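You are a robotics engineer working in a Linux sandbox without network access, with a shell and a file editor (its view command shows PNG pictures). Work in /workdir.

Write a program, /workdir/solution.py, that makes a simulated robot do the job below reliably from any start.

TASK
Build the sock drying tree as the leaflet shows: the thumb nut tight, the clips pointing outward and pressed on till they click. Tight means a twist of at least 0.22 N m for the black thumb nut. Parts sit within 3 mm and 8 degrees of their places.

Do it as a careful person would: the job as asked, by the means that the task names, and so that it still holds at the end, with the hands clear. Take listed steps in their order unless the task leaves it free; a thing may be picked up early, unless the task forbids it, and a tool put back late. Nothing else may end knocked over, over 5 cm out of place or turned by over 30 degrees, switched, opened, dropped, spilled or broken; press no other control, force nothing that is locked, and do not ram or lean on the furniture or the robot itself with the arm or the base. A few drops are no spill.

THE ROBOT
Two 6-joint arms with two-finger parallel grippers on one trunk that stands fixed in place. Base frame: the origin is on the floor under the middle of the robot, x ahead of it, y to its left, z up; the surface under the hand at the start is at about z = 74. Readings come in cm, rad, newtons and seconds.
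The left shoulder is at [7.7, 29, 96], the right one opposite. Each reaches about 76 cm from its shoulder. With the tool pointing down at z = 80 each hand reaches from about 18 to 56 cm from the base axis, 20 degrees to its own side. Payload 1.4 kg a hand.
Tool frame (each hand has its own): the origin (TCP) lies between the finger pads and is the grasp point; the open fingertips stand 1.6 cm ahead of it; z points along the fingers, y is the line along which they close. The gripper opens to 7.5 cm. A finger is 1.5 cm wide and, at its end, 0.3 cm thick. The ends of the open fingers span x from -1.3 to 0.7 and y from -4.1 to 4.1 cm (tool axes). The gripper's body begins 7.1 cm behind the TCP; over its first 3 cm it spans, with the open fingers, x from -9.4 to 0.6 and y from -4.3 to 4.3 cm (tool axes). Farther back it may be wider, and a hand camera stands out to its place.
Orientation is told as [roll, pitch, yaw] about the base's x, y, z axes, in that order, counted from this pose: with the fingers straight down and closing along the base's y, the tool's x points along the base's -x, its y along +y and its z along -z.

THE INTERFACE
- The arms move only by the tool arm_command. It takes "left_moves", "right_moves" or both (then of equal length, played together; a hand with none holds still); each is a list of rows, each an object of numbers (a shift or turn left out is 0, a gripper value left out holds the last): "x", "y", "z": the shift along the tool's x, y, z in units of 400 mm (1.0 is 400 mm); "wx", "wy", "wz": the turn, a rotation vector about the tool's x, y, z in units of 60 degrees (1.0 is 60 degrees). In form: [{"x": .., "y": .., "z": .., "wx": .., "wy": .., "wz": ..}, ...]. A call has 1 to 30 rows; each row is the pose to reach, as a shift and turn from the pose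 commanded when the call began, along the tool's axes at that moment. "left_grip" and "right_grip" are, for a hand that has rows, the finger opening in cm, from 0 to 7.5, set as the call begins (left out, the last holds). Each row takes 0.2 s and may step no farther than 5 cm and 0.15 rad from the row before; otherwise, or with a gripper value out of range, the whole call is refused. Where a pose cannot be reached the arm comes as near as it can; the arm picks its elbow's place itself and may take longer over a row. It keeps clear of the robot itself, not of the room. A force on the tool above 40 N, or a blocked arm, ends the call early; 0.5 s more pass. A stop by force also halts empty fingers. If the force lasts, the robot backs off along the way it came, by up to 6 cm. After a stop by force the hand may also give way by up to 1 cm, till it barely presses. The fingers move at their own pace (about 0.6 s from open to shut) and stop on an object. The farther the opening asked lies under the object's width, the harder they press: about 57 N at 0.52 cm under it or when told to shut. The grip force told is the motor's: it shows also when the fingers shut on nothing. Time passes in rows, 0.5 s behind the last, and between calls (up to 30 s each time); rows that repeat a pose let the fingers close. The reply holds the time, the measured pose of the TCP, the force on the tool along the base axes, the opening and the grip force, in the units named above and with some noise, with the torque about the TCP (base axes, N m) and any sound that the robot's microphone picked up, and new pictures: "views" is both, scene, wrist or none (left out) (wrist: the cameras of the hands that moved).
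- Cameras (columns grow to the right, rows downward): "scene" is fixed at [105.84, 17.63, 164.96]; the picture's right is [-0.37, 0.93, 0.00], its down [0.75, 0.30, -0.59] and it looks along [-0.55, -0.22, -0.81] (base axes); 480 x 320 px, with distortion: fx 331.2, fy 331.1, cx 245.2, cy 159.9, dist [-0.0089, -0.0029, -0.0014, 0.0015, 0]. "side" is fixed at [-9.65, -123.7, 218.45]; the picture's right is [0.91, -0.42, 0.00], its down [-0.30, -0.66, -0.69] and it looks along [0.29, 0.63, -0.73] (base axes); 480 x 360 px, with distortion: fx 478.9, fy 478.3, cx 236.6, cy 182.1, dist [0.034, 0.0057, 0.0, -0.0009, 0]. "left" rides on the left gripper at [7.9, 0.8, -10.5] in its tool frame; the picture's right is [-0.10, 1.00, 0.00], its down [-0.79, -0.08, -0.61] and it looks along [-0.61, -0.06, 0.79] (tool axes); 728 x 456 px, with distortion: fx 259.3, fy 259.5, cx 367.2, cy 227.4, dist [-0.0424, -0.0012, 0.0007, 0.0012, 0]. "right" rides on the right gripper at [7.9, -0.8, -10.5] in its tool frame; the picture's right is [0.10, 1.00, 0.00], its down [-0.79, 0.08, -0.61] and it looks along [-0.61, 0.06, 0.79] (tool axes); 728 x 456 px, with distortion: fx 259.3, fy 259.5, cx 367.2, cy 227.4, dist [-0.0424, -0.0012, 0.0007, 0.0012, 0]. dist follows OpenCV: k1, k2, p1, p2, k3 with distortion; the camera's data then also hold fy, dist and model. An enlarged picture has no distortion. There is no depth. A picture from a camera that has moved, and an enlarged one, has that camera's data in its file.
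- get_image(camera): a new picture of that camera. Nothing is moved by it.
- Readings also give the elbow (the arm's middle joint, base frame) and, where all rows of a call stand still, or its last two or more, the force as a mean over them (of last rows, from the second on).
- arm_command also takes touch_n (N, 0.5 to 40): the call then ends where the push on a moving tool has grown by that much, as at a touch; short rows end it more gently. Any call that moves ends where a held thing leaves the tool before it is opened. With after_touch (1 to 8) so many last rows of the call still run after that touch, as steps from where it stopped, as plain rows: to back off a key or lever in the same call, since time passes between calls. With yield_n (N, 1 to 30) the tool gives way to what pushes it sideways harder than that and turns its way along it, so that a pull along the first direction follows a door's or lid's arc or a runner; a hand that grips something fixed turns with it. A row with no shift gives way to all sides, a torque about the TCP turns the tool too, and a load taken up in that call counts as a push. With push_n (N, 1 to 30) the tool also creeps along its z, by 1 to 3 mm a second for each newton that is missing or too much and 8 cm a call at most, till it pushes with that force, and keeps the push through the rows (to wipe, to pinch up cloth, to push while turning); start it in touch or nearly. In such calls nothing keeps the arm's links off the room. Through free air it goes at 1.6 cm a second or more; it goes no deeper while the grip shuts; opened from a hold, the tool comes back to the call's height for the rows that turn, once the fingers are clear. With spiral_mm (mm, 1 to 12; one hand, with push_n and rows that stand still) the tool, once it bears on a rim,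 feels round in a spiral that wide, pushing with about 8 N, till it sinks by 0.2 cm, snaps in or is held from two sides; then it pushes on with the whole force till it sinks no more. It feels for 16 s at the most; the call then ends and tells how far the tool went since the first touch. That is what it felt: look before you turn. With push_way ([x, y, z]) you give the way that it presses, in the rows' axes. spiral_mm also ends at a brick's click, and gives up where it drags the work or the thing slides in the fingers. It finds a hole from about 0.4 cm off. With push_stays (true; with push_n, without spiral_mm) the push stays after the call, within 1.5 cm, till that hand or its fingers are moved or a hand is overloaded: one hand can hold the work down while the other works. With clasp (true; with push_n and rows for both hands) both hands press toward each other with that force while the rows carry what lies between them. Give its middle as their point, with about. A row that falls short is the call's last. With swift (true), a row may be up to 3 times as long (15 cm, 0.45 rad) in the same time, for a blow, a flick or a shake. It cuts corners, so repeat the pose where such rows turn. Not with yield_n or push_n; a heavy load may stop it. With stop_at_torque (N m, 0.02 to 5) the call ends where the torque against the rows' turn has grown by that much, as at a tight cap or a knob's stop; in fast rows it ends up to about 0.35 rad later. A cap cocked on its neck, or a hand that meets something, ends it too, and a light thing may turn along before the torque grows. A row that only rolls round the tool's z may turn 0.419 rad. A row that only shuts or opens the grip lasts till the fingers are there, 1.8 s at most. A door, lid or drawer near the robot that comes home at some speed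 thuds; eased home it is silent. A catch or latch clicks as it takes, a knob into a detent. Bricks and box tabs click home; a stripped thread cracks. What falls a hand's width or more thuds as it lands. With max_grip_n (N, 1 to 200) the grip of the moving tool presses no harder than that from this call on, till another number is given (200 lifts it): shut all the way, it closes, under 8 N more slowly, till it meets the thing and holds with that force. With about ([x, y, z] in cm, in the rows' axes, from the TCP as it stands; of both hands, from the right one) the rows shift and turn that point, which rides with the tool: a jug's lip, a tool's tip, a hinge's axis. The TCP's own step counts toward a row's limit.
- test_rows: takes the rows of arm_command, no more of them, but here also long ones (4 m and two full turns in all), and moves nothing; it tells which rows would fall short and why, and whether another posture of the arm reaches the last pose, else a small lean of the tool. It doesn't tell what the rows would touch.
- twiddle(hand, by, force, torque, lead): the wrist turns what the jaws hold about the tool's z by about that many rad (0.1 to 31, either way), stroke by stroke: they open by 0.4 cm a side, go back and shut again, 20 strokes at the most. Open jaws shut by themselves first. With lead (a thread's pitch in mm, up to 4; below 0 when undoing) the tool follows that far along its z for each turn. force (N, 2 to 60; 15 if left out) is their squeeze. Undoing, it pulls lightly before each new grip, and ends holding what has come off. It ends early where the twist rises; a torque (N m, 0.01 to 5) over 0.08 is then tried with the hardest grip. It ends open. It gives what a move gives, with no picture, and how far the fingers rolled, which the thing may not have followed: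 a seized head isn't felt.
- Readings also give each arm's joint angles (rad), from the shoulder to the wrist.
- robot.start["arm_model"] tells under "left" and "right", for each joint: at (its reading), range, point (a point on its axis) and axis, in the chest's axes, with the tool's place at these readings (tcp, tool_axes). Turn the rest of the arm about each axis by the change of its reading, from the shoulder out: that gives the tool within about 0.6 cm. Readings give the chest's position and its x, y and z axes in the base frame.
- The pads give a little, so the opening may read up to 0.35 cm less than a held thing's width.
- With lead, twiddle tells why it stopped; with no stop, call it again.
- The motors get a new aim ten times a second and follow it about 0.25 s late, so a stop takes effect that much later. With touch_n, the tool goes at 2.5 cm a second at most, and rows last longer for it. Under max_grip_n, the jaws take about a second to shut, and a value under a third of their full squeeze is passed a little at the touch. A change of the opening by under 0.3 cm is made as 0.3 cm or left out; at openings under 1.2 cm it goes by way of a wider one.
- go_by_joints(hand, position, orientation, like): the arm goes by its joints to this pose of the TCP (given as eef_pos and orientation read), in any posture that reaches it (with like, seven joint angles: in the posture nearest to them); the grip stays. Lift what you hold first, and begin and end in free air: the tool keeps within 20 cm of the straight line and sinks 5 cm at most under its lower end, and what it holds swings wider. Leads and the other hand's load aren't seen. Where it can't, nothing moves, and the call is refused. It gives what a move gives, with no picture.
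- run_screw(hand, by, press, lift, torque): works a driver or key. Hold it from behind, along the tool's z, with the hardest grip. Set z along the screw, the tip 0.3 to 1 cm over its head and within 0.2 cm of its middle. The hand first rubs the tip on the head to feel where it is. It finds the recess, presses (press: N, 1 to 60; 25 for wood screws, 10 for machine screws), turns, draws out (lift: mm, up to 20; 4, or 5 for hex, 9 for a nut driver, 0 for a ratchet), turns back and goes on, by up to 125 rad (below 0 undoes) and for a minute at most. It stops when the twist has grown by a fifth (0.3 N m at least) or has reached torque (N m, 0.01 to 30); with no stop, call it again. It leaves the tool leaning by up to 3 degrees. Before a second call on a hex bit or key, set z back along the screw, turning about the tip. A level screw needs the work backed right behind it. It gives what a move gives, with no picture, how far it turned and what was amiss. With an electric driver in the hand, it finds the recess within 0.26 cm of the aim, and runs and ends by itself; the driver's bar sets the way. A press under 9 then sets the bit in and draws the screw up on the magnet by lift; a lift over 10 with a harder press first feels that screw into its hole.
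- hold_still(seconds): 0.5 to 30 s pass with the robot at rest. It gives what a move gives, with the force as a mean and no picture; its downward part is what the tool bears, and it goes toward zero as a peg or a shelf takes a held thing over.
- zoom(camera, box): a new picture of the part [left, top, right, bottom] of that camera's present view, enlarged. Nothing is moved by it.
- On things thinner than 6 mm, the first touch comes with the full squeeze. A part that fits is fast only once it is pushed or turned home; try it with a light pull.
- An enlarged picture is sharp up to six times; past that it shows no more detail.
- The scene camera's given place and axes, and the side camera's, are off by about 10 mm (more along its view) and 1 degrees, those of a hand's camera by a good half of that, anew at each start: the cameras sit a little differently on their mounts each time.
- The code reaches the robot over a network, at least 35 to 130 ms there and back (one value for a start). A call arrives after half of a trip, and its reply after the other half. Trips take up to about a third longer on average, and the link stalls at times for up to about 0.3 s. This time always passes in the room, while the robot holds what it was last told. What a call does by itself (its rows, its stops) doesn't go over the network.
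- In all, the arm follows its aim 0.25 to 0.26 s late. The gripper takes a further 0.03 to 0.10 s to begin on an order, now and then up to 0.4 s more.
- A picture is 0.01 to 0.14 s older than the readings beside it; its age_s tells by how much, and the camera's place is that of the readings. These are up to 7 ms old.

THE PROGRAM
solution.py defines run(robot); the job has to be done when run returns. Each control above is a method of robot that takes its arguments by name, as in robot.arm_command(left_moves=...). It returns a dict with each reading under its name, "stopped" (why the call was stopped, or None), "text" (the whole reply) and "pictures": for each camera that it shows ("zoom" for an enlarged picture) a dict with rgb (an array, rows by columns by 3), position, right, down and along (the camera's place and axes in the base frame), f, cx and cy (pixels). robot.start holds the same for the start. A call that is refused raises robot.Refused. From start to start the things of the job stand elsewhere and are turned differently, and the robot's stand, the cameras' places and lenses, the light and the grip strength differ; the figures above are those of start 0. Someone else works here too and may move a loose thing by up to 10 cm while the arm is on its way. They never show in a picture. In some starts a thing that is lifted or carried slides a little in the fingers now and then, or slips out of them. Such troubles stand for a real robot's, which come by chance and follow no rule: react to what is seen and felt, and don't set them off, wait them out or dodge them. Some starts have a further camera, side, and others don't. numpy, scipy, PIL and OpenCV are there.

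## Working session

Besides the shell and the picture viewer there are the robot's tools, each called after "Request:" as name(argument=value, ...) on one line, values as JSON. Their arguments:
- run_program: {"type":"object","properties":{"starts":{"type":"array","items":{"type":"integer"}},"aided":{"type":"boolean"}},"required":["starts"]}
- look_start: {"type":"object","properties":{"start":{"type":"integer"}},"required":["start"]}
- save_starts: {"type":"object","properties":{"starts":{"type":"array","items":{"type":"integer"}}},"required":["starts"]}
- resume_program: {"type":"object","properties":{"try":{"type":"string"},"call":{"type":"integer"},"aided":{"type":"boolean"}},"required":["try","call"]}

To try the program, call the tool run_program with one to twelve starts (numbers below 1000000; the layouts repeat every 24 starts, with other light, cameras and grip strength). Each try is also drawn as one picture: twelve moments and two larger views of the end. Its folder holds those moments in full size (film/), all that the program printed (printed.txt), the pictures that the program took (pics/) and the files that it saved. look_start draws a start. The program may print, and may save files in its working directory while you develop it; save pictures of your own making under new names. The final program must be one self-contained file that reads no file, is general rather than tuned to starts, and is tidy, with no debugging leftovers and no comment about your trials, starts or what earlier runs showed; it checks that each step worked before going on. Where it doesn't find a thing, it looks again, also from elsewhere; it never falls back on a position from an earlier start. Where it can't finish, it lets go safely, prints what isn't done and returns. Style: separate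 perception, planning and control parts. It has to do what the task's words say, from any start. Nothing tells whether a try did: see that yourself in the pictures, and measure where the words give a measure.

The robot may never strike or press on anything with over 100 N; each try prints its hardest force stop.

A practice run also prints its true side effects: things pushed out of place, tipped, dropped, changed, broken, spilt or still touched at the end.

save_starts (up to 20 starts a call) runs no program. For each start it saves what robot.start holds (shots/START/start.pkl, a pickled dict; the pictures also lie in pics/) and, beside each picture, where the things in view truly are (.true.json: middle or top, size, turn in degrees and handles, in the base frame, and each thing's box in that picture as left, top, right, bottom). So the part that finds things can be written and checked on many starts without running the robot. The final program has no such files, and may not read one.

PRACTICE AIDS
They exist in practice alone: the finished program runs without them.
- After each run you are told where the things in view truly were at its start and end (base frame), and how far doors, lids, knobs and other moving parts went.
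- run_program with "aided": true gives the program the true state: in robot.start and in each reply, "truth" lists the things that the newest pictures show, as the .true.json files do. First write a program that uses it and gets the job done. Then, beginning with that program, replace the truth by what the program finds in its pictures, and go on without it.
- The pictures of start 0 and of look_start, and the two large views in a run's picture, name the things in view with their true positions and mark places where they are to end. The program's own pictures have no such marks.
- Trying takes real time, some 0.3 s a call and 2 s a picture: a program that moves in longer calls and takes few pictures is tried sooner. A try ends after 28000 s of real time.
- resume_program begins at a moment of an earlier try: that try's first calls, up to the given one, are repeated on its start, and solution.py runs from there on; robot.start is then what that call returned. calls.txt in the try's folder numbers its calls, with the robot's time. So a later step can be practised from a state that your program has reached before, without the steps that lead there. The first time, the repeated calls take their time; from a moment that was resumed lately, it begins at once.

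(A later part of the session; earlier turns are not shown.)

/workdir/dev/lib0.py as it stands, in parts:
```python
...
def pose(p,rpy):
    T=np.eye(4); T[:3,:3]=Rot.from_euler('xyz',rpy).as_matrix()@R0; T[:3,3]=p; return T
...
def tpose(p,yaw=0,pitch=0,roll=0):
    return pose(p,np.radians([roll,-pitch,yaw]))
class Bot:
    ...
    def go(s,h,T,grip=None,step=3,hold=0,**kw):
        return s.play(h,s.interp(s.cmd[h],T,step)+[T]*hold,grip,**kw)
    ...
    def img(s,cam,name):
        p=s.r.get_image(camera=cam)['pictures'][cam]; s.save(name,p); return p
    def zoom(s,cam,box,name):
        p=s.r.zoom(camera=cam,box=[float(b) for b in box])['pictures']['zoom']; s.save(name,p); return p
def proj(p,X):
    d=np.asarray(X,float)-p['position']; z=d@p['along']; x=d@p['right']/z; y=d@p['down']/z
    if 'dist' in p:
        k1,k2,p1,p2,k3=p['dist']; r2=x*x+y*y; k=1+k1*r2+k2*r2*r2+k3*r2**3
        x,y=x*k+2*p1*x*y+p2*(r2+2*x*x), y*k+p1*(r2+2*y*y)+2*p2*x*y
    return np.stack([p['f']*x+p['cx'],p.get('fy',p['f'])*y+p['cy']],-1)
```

View /workdir/v.png

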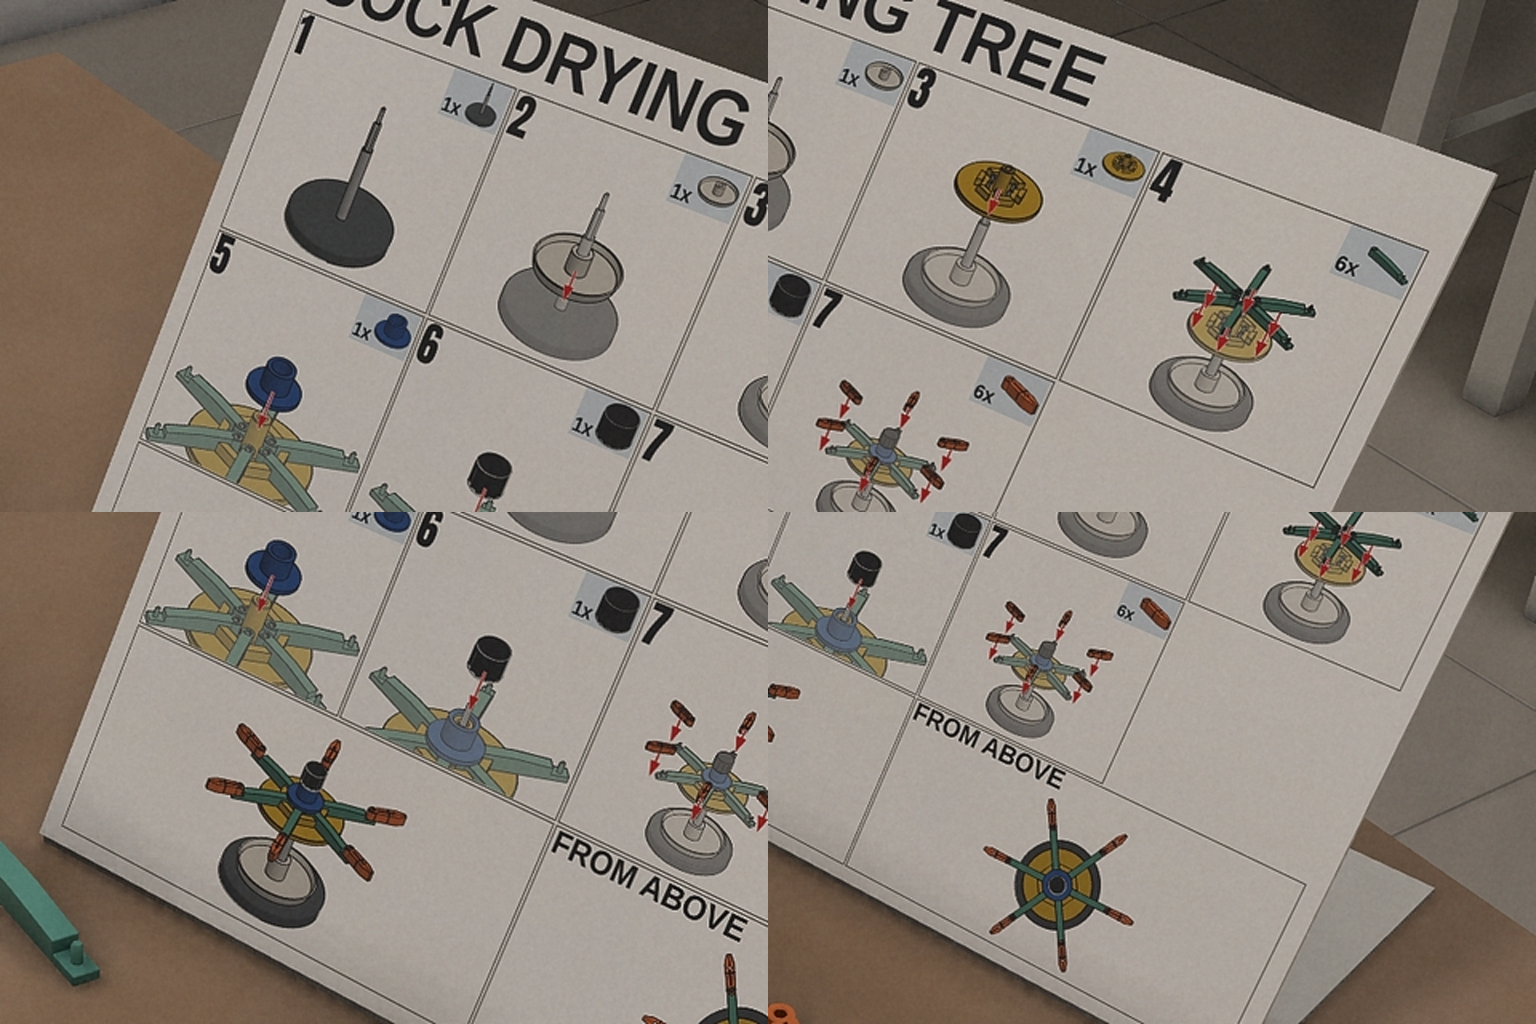

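```bash
cd /workdir; cat > dev/mont.py <<'EOF'
#!/usr/bin/env python3
# usage: mont.py cols width files...
import sys, cv2, numpy as np, os
def mont(files, cols, w, out='/workdir/v.png'):
    ims=[]
    for f in files:
        im=cv2.imread(f) if isinstance(f,str) else f
        im=cv2.resize(im,(w,int(im.shape[0]*w/im.shape[1])),interpolation=cv2.INTER_AREA if w<im.shape[1] else cv2.INTER_CUBIC)
        if isinstance(f,str): cv2.putText(im,os.path.basename(f)[:-4],(3,14),0,0.5,(0,255,255),1)
        ims.append(im)
    h=max(i.shape[0] for i in ims); rows=-(-len(ims)//cols)
    M=np.zeros((rows*h,cols*w,3),np.uint8)
    for k,i in enumerate(ims): M[k//cols*h:k//cols*h+i.shape[0],k%cols*w:k%cols*w+w]=i
    cv2.imwrite(out,M)
if __name__=='__main__': mont(sys.argv[3:],int(sys.argv[1]),int(sys.argv[2]))
EOF
chmod +x dev/mont.py; cd runs/005_start0; ../../dev/mont.py 2 728 hub_a.png hub_bz.png grip_scene.png grip_side.png
```

```text
(no output)
```

View /workdir/v.png

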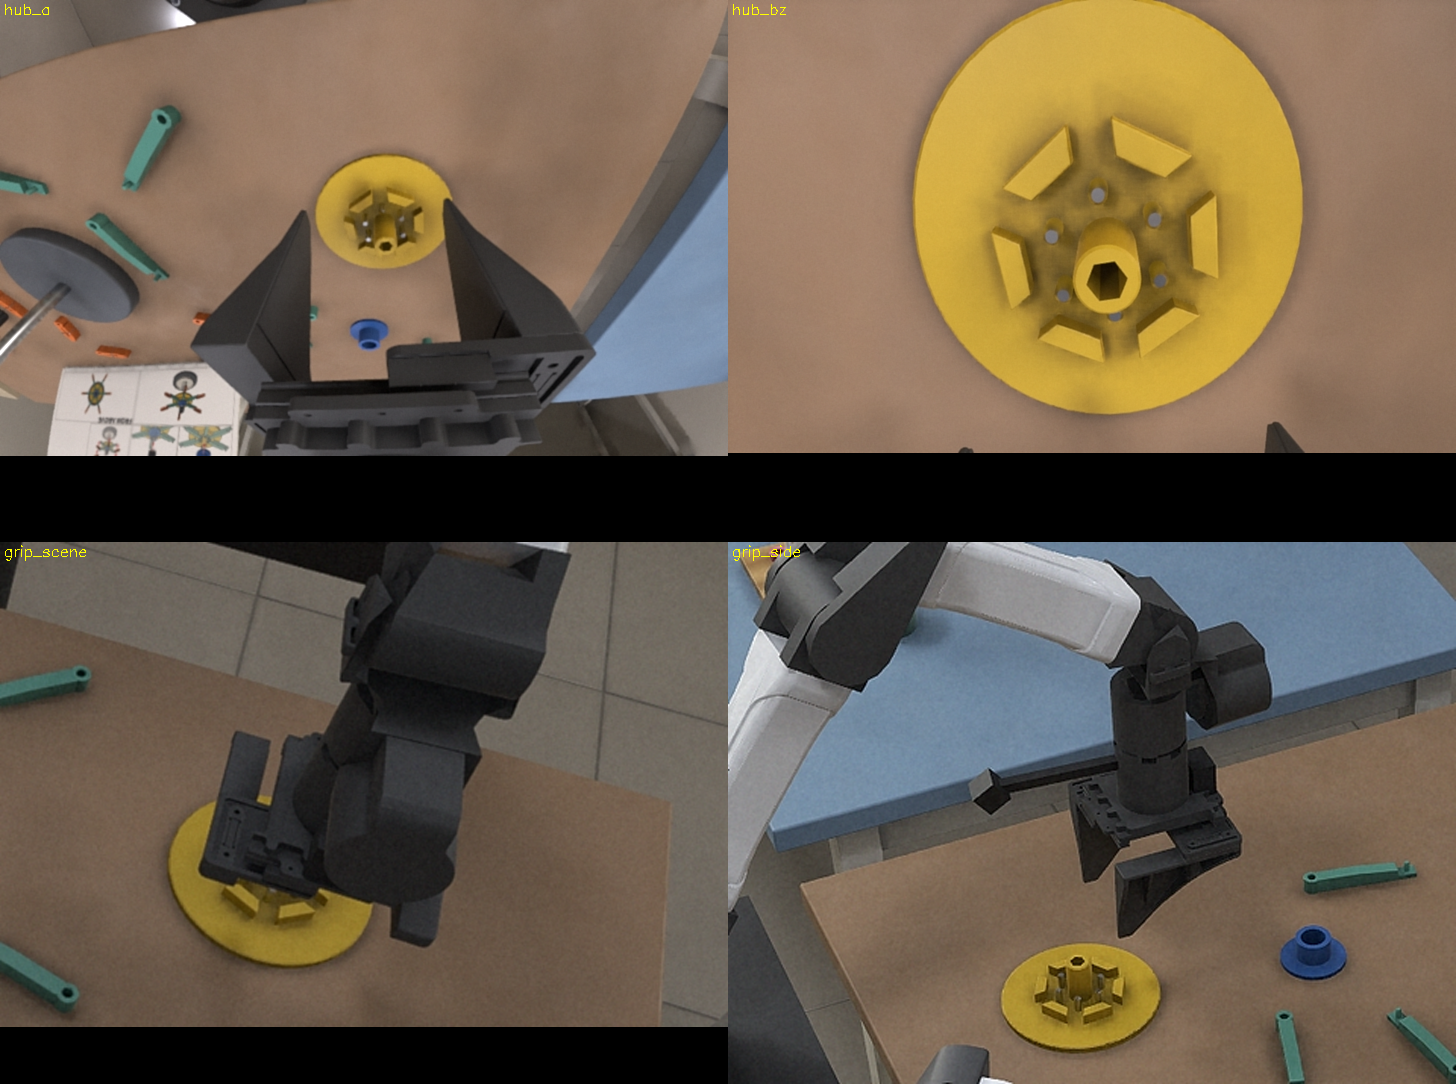

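```bash
cd /workdir; cat > dev/kin0.py <<'EOF'
import numpy as np
from scipy.spatial.transform import Rotation as Rot
L1,L2,L3,L4,OFF,RAD,BEND=26.4,25.22,7.39,16.63,4.4,2.0,0.2402
LO=np.array([-2.58,-1.536,0.30,-1.536,-1.536,-2.059]); HI=np.array([2.58,2.059,3.054,1.536,1.536,2.059])
def ik(T,side):
    R=T[:3,:3]; P=T[:3,3]-R@np.array([OFF,0,L4])-np.array([6,30*side,96])
    a=np.arctan2(P[1],P[0]); er=np.array([np.cos(a),np.sin(a),0]); et=np.array([-np.sin(a),np.cos(a),0])
    z=R[:,2]; q5=np.arcsin(z@et); pit=np.arctan2(z@er,z[2])%(2*np.pi)
    r=P@er-RAD-L3*np.sin(pit); h=P[2]-L3*np.cos(pit)
    c=(r*r+h*h-L1*L1-L2*L2)/(2*L1*L2)
    if abs(c)>1: return None
    e=np.arccos(c); q2=np.arctan2(r,h)-np.arctan2(L2*np.sin(e),L1+L2*np.cos(e)); q3=e+BEND
    x0=er*np.cos(pit)-np.array([0,0,1])*np.sin(pit); y0=np.cross(z,x0)
    q6=np.arctan2(R[:,0]@y0,R[:,0]@x0)
    return np.array([a,q2,q3,pit-q2-q3,q5,q6])
def margin(T,side):
    q=ik(T,side)
    return -1 if q is None else np.min(np.r_[q-LO,HI-q])
EOF
python3 -c "
import sys; sys.path.insert(0,'dev')
from lib0 import *; from kin0 import *
for i in (0,5,19):
  s=pickle.load(open(f'shots/{i}/start.pkl','rb'))
  for h,sd in (('left',1),('right',-1)):
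    print(np.round(ik(pose(s[h+'_eef_pos'],s[h+'_orientation']),sd),3), s[h+'_joint angles'])
    m=s['arm_model'][h]; P=np.array(m['point']); print(np.linalg.norm(np.diff(P,axis=0),axis=1).round(2), np.array(m['tool_axes'])@(np.array(m['tcp'])-P[6]))
for z in (75.8,82,88,92,95,98):
  for tilt in (0,10,20,30,40):
    out=[]
    for yaw in (0,60,100):
        ok=[r for r in np.arange(5,80,.5) if margin(tpose([6+r,30,z],0,tilt)@np.block([[Rot.from_euler('z',yaw,degrees=True).as_matrix(),np.zeros((3,1))],[np.zeros((1,3)),1]]),1)>0.03]
        out.append((float(min(ok)),float(max(ok))) if ok else None)
    print(z,tilt,out)
"
cat > solution.py <<'EOF'
import sys; sys.path.insert(0,'/workdir/dev')
from lib0 import *
from kin0 import *
import time
def run(robot):
    b=Bot(robot); t0=time.time()
    def view(h,name,X,rad,yaw,tilt,off,roll=0):
        sd=1 if h=='left' else -1
        T=tpose([0,0,0],yaw,tilt,roll); T[:3,3]=np.array(X)-T[:3,:3]@np.array(off)
        m=margin(T,sd)
        if m<0.02 or T[2,3]<80: print(name,'unreachable',m,T[:3,3]); return
        b.go(h,T,step=4)
        p=b.img(h,name+'_w')
        u=proj(p,X); d=(np.array(X)-p['position'])@p['along']; s=max(rad/d*p['f'],38)
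        b.zoom(h,[max(0,u[0]-s*1.6),max(0,u[1]-s),min(728,u[0]+s*1.6),min(456,u[1]+s)],name)
    H=[39.9,33.2,75]
    k=0
    for yaw,tilt,roll,off in [(0,0,0,(4,0,9)),(60,0,0,(4,0,9)),(105,0,0,(4,0,9)),(-60,0,0,(4,0,9)),(-100,0,0,(4,0,9)),(0,30,0,(1,0,11)),(0,0,20,(4,0,10)),(0,0,-20,(4,0,10)),(0,-15,0,(6,0,9)),(0,0,0,(2,0,18)),(50,25,0,(1,0,11)),(-50,25,0,(1,0,11))]:
        view('left','hub%d'%k,H,10,yaw,tilt,off,roll); k+=1
    A=[30.8,13.9,74.7]; k=0
    for yaw,tilt,off in [(36,0,(7,0,6)),(36,25,(2,0,8)),(-54,10,(3,0,7)),(-144,10,(3,0,7))]:
        view('left','arm%d'%k,A,5,yaw,tilt,off); k+=1
    b.go('left',tpose([35,25,90]))
    B=[59.6,29.8,75.2]; k=0
    for yaw,tilt,off in [(0,20,(2,0,7)),(0,35,(0,0,9)),(40,25,(2,0,8))]:
        view('left','blue%d'%k,B,5,yaw,tilt,off); k+=1
    b.go('left',tpose([30,35,95]))
    C=[34.7,-23.9,74.6]; k=0
    for yaw,tilt,off in [(82,0,(7,0,6)),(82,30,(1,0,8)),(-8,10,(3,0,7)),(-90,10,(3,0,7))]:
        view('right','clip%d'%k,C,3.5,yaw,tilt,off); k+=1
    D=[51.2,-53.8,75.5]; k=0
    for yaw,tilt,off in [(-30,10,(3,0,10)),(-30,35,(0,0,12)),(30,15,(3,0,10))]:
        view('right','drip%d'%k,D,9,yaw,tilt,off); k+=1
    N=[47,-32,75]; k=0
    for yaw,tilt,off in [(0,0,(4,0,8)),(0,35,(0,0,9))]:
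        view('right','nut%d'%k,N,5,yaw,tilt,off); k+=1
    b.go('right',tpose([30,-25,99],30,20))
    S=[45,-7,88]; k=0
    for yaw,tilt,off in [(30,20,(1,0,11)),(30,45,(-1,0,12)),(70,35,(0,0,11))]:
        view('right','stand%d'%k,S,6,yaw,tilt,off); k+=1
    print(time.time()-t0)
EOF
```

```text
[-0.542  0.268  1.583  1.287 -0.008 -0.538] [0.541, 0.269, 0.0, 1.581, 1.288, 1.562, 0.539]
[ 4.55  0.   26.4  25.23  8.39  5.3 ] [ 4.3978980e+00 -8.3260000e-03  1.3105097e+01]
[-0.56   0.106  1.56   1.469 -0.01  -0.555] [-0.56, 0.106, 0.0, 1.56, 1.47, 1.58, -0.555]
[ 4.55  0.   26.4  25.23  8.39  5.29] [ 4.3998640e+00 -1.6050000e-03  1.3107098e+01]
[0.254 0.125 1.769 1.252 0.009 0.252] [-0.253, 0.126, 0.0, 1.77, 1.253, 1.58, -0.251]
[ 4.55  0.   26.4  25.22  8.39  5.3 ] [4.4057340e+00 7.5000000e-05 1.3102218e+01]
[ 0.089 -0.016  1.909  1.248  0.007  0.089] [0.089, -0.017, 0.0, 1.909, 1.248, 1.564, 0.089]
[ 4.55  0.   26.4  25.22  8.39  5.29] [4.3952400e+00 4.4000000e-04 1.3099004e+01]
[0.261 0.123 1.762 1.255 0.012 0.258] [-0.26, 0.122, 0.0, 1.763, 1.255, 1.583, -0.257]
[ 4.55  0.   26.4  25.22  8.39  5.3 ] [4.3950160e+00 9.4100000e-04 1.3095888e+01]
[-0.909  0.049  1.836  1.25  -0.01  -0.907] [-0.908, 0.047, 0.0, 1.836, 1.25, 1.58, -0.908]
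[ 4.55  0.   26.4  25.23  8.38  5.3 ] [4.3967100e+00 1.2060000e-03 1.3094898e+01]
75.8 0 [(6.5, 49.0), (8.0, 51.0), (10.5, 54.0)]
75.8 10 [(10.5, 53.0), (12.0, 55.0), (15.0, 58.0)]
75.8 20 [(14.5, 57.5), (16.5, 59.0), (19.5, 62.0)]
75.8 30 [(19.5, 61.5), (21.0, 63.5), (23.5, 66.0)]
75.8 40 [(23.5, 65.5), (24.5, 67.0), (5.0, 69.0)]
82 0 [(5.0, 48.0), (5.0, 50.0), (5.0, 53.0)]
82 10 [(5.0, 52.0), (5.0, 54.0), (5.0, 57.0)]
82 20 [(5.0, 56.5), (5.0, 58.5), (5.0, 61.5)]
82 30 [(8.0, 60.5), (5.0, 62.5), (5.0, 65.5)]
82 40 [(20.0, 65.0), (5.0, 66.5), (5.0, 69.0)]
88 0 [(5.0, 46.0), (5.0, 48.0), (5.0, 51.0)]
88 10 [(5.0, 50.5), (5.0, 52.5), (5.0, 55.5)]
88 20 [(5.0, 55.0), (5.0, 57.0), (5.0, 60.0)]
88 30 [(5.5, 59.5), (5.5, 61.5), (5.0, 64.5)]
88 40 [(10.5, 63.5), (8.0, 65.5), (5.0, 68.0)]
92 0 [(5.0, 43.5), (5.0, 45.5), (5.0, 48.5)]
92 10 [(5.0, 49.0), (5.0, 51.0), (5.0, 54.0)]
92 20 [(5.0, 53.5), (5.0, 55.5), (7.0, 58.5)]
92 30 [(5.0, 58.0), (7.0, 60.0), (9.0, 63.0)]
92 40 [(8.0, 62.5), (9.5, 64.5), (10.5, 67.5)]
95 0 [(5.0, 41.0), (5.0, 43.0), (8.0, 46.0)]
95 10 [(5.0, 47.0), (5.0, 49.5), (7.5, 52.5)]
95 20 [(5.0, 52.0), (6.0, 54.0), (8.5, 57.5)]
95 30 [(5.0, 56.5), (8.0, 59.0), (10.0, 62.0)]
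95 40 [(7.5, 61.5), (10.0, 63.5), (11.5, 66.5)]
98 0 [(7.5, 37.5), (9.0, 39.5), (12.0, 42.5)]
98 10 [(6.5, 45.0), (7.5, 47.0), (10.0, 50.5)]
98 20 [(5.5, 50.5), (7.5, 52.5), (9.5, 56.0)]
98 30 [(5.0, 55.0), (8.5, 57.5), (11.0, 60.5)]
98 40 [(7.5, 60.0), (10.5, 62.0), (12.5, 65.0)]
```

Request:
run_program(starts=[0])

```text
start 0: the program ran to its end; ended at 83 s after 90 calls; force stops 0; side effects: none; picture: runs/006_start0/film.png
truly, at the start (base frame, cm): drying tree stand middle [45.0, -7.0, 83.1], turned -90.0 degrees; drip collar middle [51.2, -53.8, 75.5], turned -176.0 degrees; yellow hub middle [39.9, 33.2, 76.1], turned -117.0 degrees; green arm middle [30.8, -4.1, 74.7], turned 66.0 degrees; green arm middle [41.1, 4.9, 74.7], turned 12.0 degrees; green arm middle [52.6, 18.7, 74.7], turned -106.0 degrees; green arm middle [67.5, 37.4, 74.7], turned -11.0 degrees; green arm middle [30.8, 13.9, 74.7], turned -54.0 degrees; green arm middle [63.2, 15.4, 74.7], turned 98.0 degrees; blue clamp collar middle [59.6, 29.8, 75.2], turned 164.0 degrees; orange sock clip middle [34.7, -23.9, 74.6], turned -8.0 degrees; orange sock clip middle [54.8, 8.5, 74.6], turned 67.0 degrees; orange sock clip middle [49.5, -24.5, 74.6], turned 10.0 degrees; orange sock clip middle [56.0, -18.6, 74.6], turned -17.0 degrees; orange sock clip middle [62.3, -43.8, 74.6], turned -9.0 degrees; orange sock clip middle [63.1, -15.4, 74.6], turned 75.0 degrees
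truly, at the end (base frame, cm): drying tree stand middle [45.0, -7.0, 83.1], turned -90.0 degrees; drip collar middle [51.2, -53.8, 75.5], turned -176.0 degrees; yellow hub middle [39.9, 33.2, 76.1], turned -117.0 degrees; green arm middle [30.8, -4.1, 74.7], turned 66.0 degrees; green arm middle [41.1, 4.9, 74.7], turned 12.0 degrees; green arm middle [52.6, 18.7, 74.7], turned -106.0 degrees; green arm middle [67.5, 37.4, 74.7], turned -11.0 degrees; green arm middle [30.8, 13.9, 74.7], turned -54.0 degrees; green arm middle [63.2, 15.4, 74.7], turned 98.0 degrees; blue clamp collar middle [59.6, 29.8, 75.2], turned 164.0 degrees; orange sock clip middle [34.7, -23.9, 74.6], turned -8.0 degrees; orange sock clip middle [54.8, 8.5, 74.6], turned 67.0 degrees; orange sock clip middle [49.5, -24.5, 74.6], turned 10.0 degrees; orange sock clip middle [56.0, -18.6, 74.6], turned -17.0 degrees; orange sock clip middle [62.3, -43.8, 74.6], turned -9.0 degrees; orange sock clip middle [63.1, -15.4, 74.6], turned 75.0 degrees
hub8 unreachable -0.09413287222498612 [48.02492636 33.2        82.14041817]
drip0 unreachable -1 [ 52.25476826 -54.40897074  85.86902206]
73.92237162590027
```

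```bash
cd /workdir/runs/006_start0; ../../dev/mont.py 3 600 arm?.png blue?.png clip?.png nut1.png; cp ../../v.png ../../v2.png;  ../../dev/mont.py 3 600 hub{0,5,6,10}.png drip?.png stand?.png
```

```text
(no output)
```

View /workdir/v2.png

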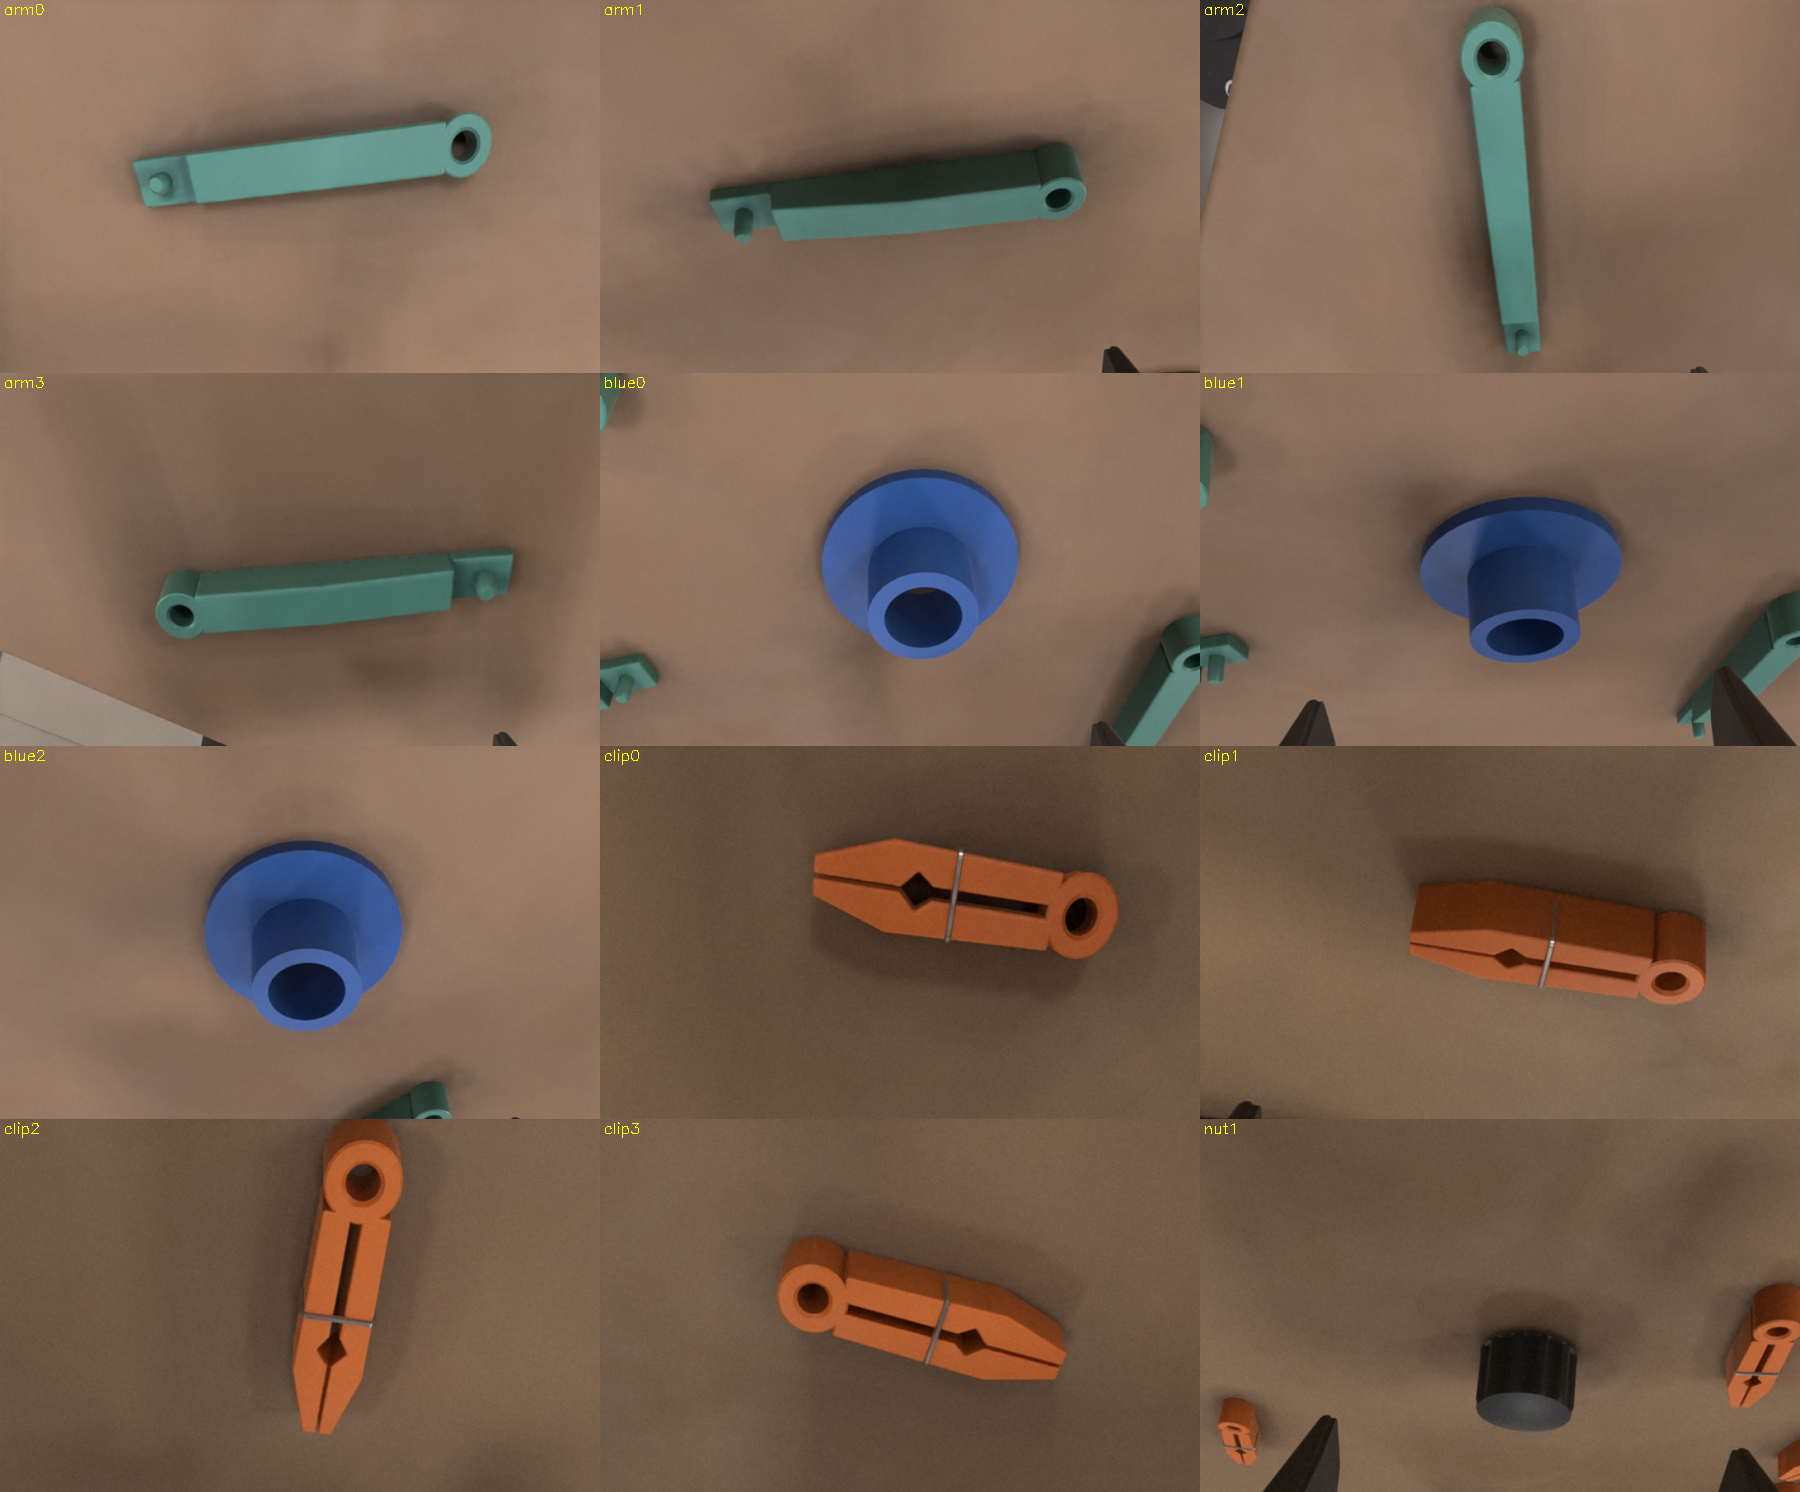

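View /workdir/v.png

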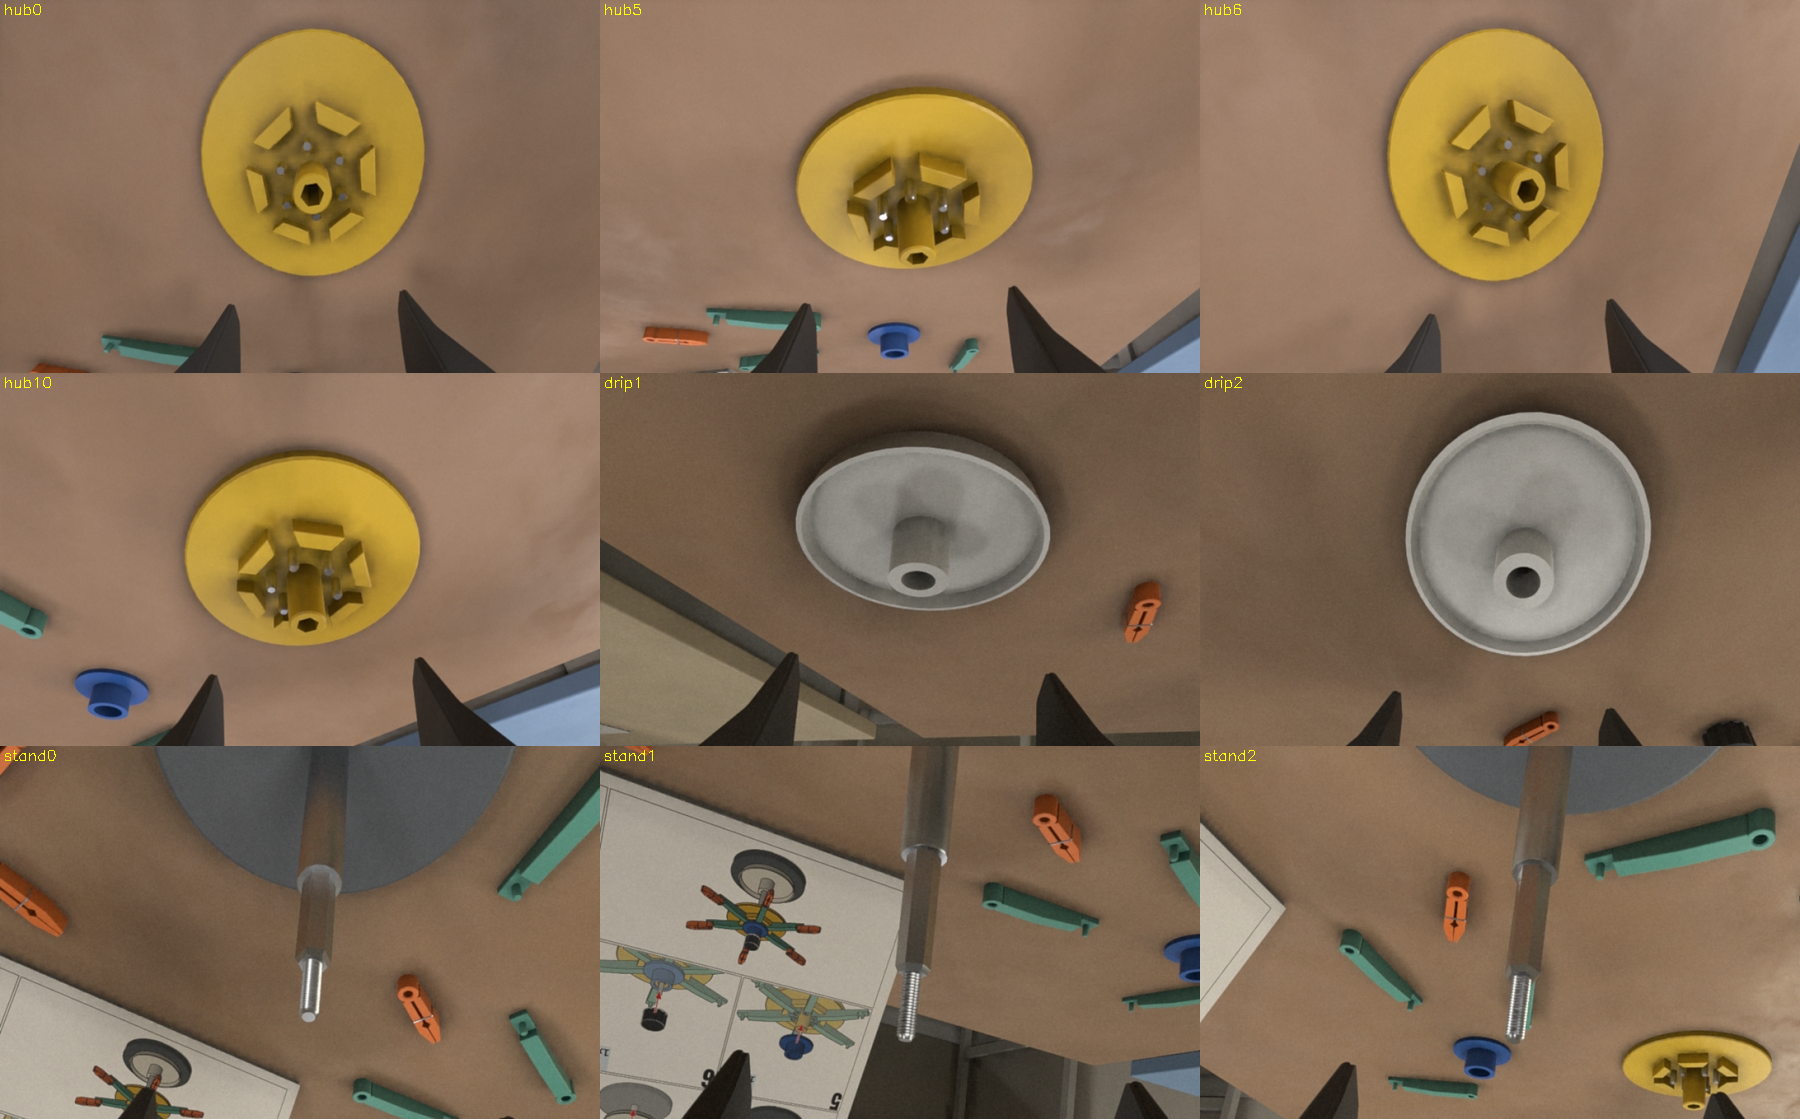

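```bash
cd /workdir/runs/006_start0; python3 -c "
import cv2,numpy as np
def c(n,x,y,w,h,s): 
    return cv2.resize(cv2.imread(n+'.png')[y:y+h,x:x+w],None,fx=s,fy=s,interpolation=cv2.INTER_CUBIC)
a=cv2.imread('../005_start0/hub_bz.png')
ims=[cv2.resize(a[100:380,240:520],(700,700),interpolation=cv2.INTER_CUBIC), c('hub10',220,150,200,200,3.5), c('arm1',110,140,280,280,2.5)[:,:], c('arm1',340,110,280,280,2.5)]
cv2.imwrite('/workdir/v.png',np.vstack([np.hstack(ims[:2]),np.hstack(ims[2:])]))
"
```

```text
(no output)
```

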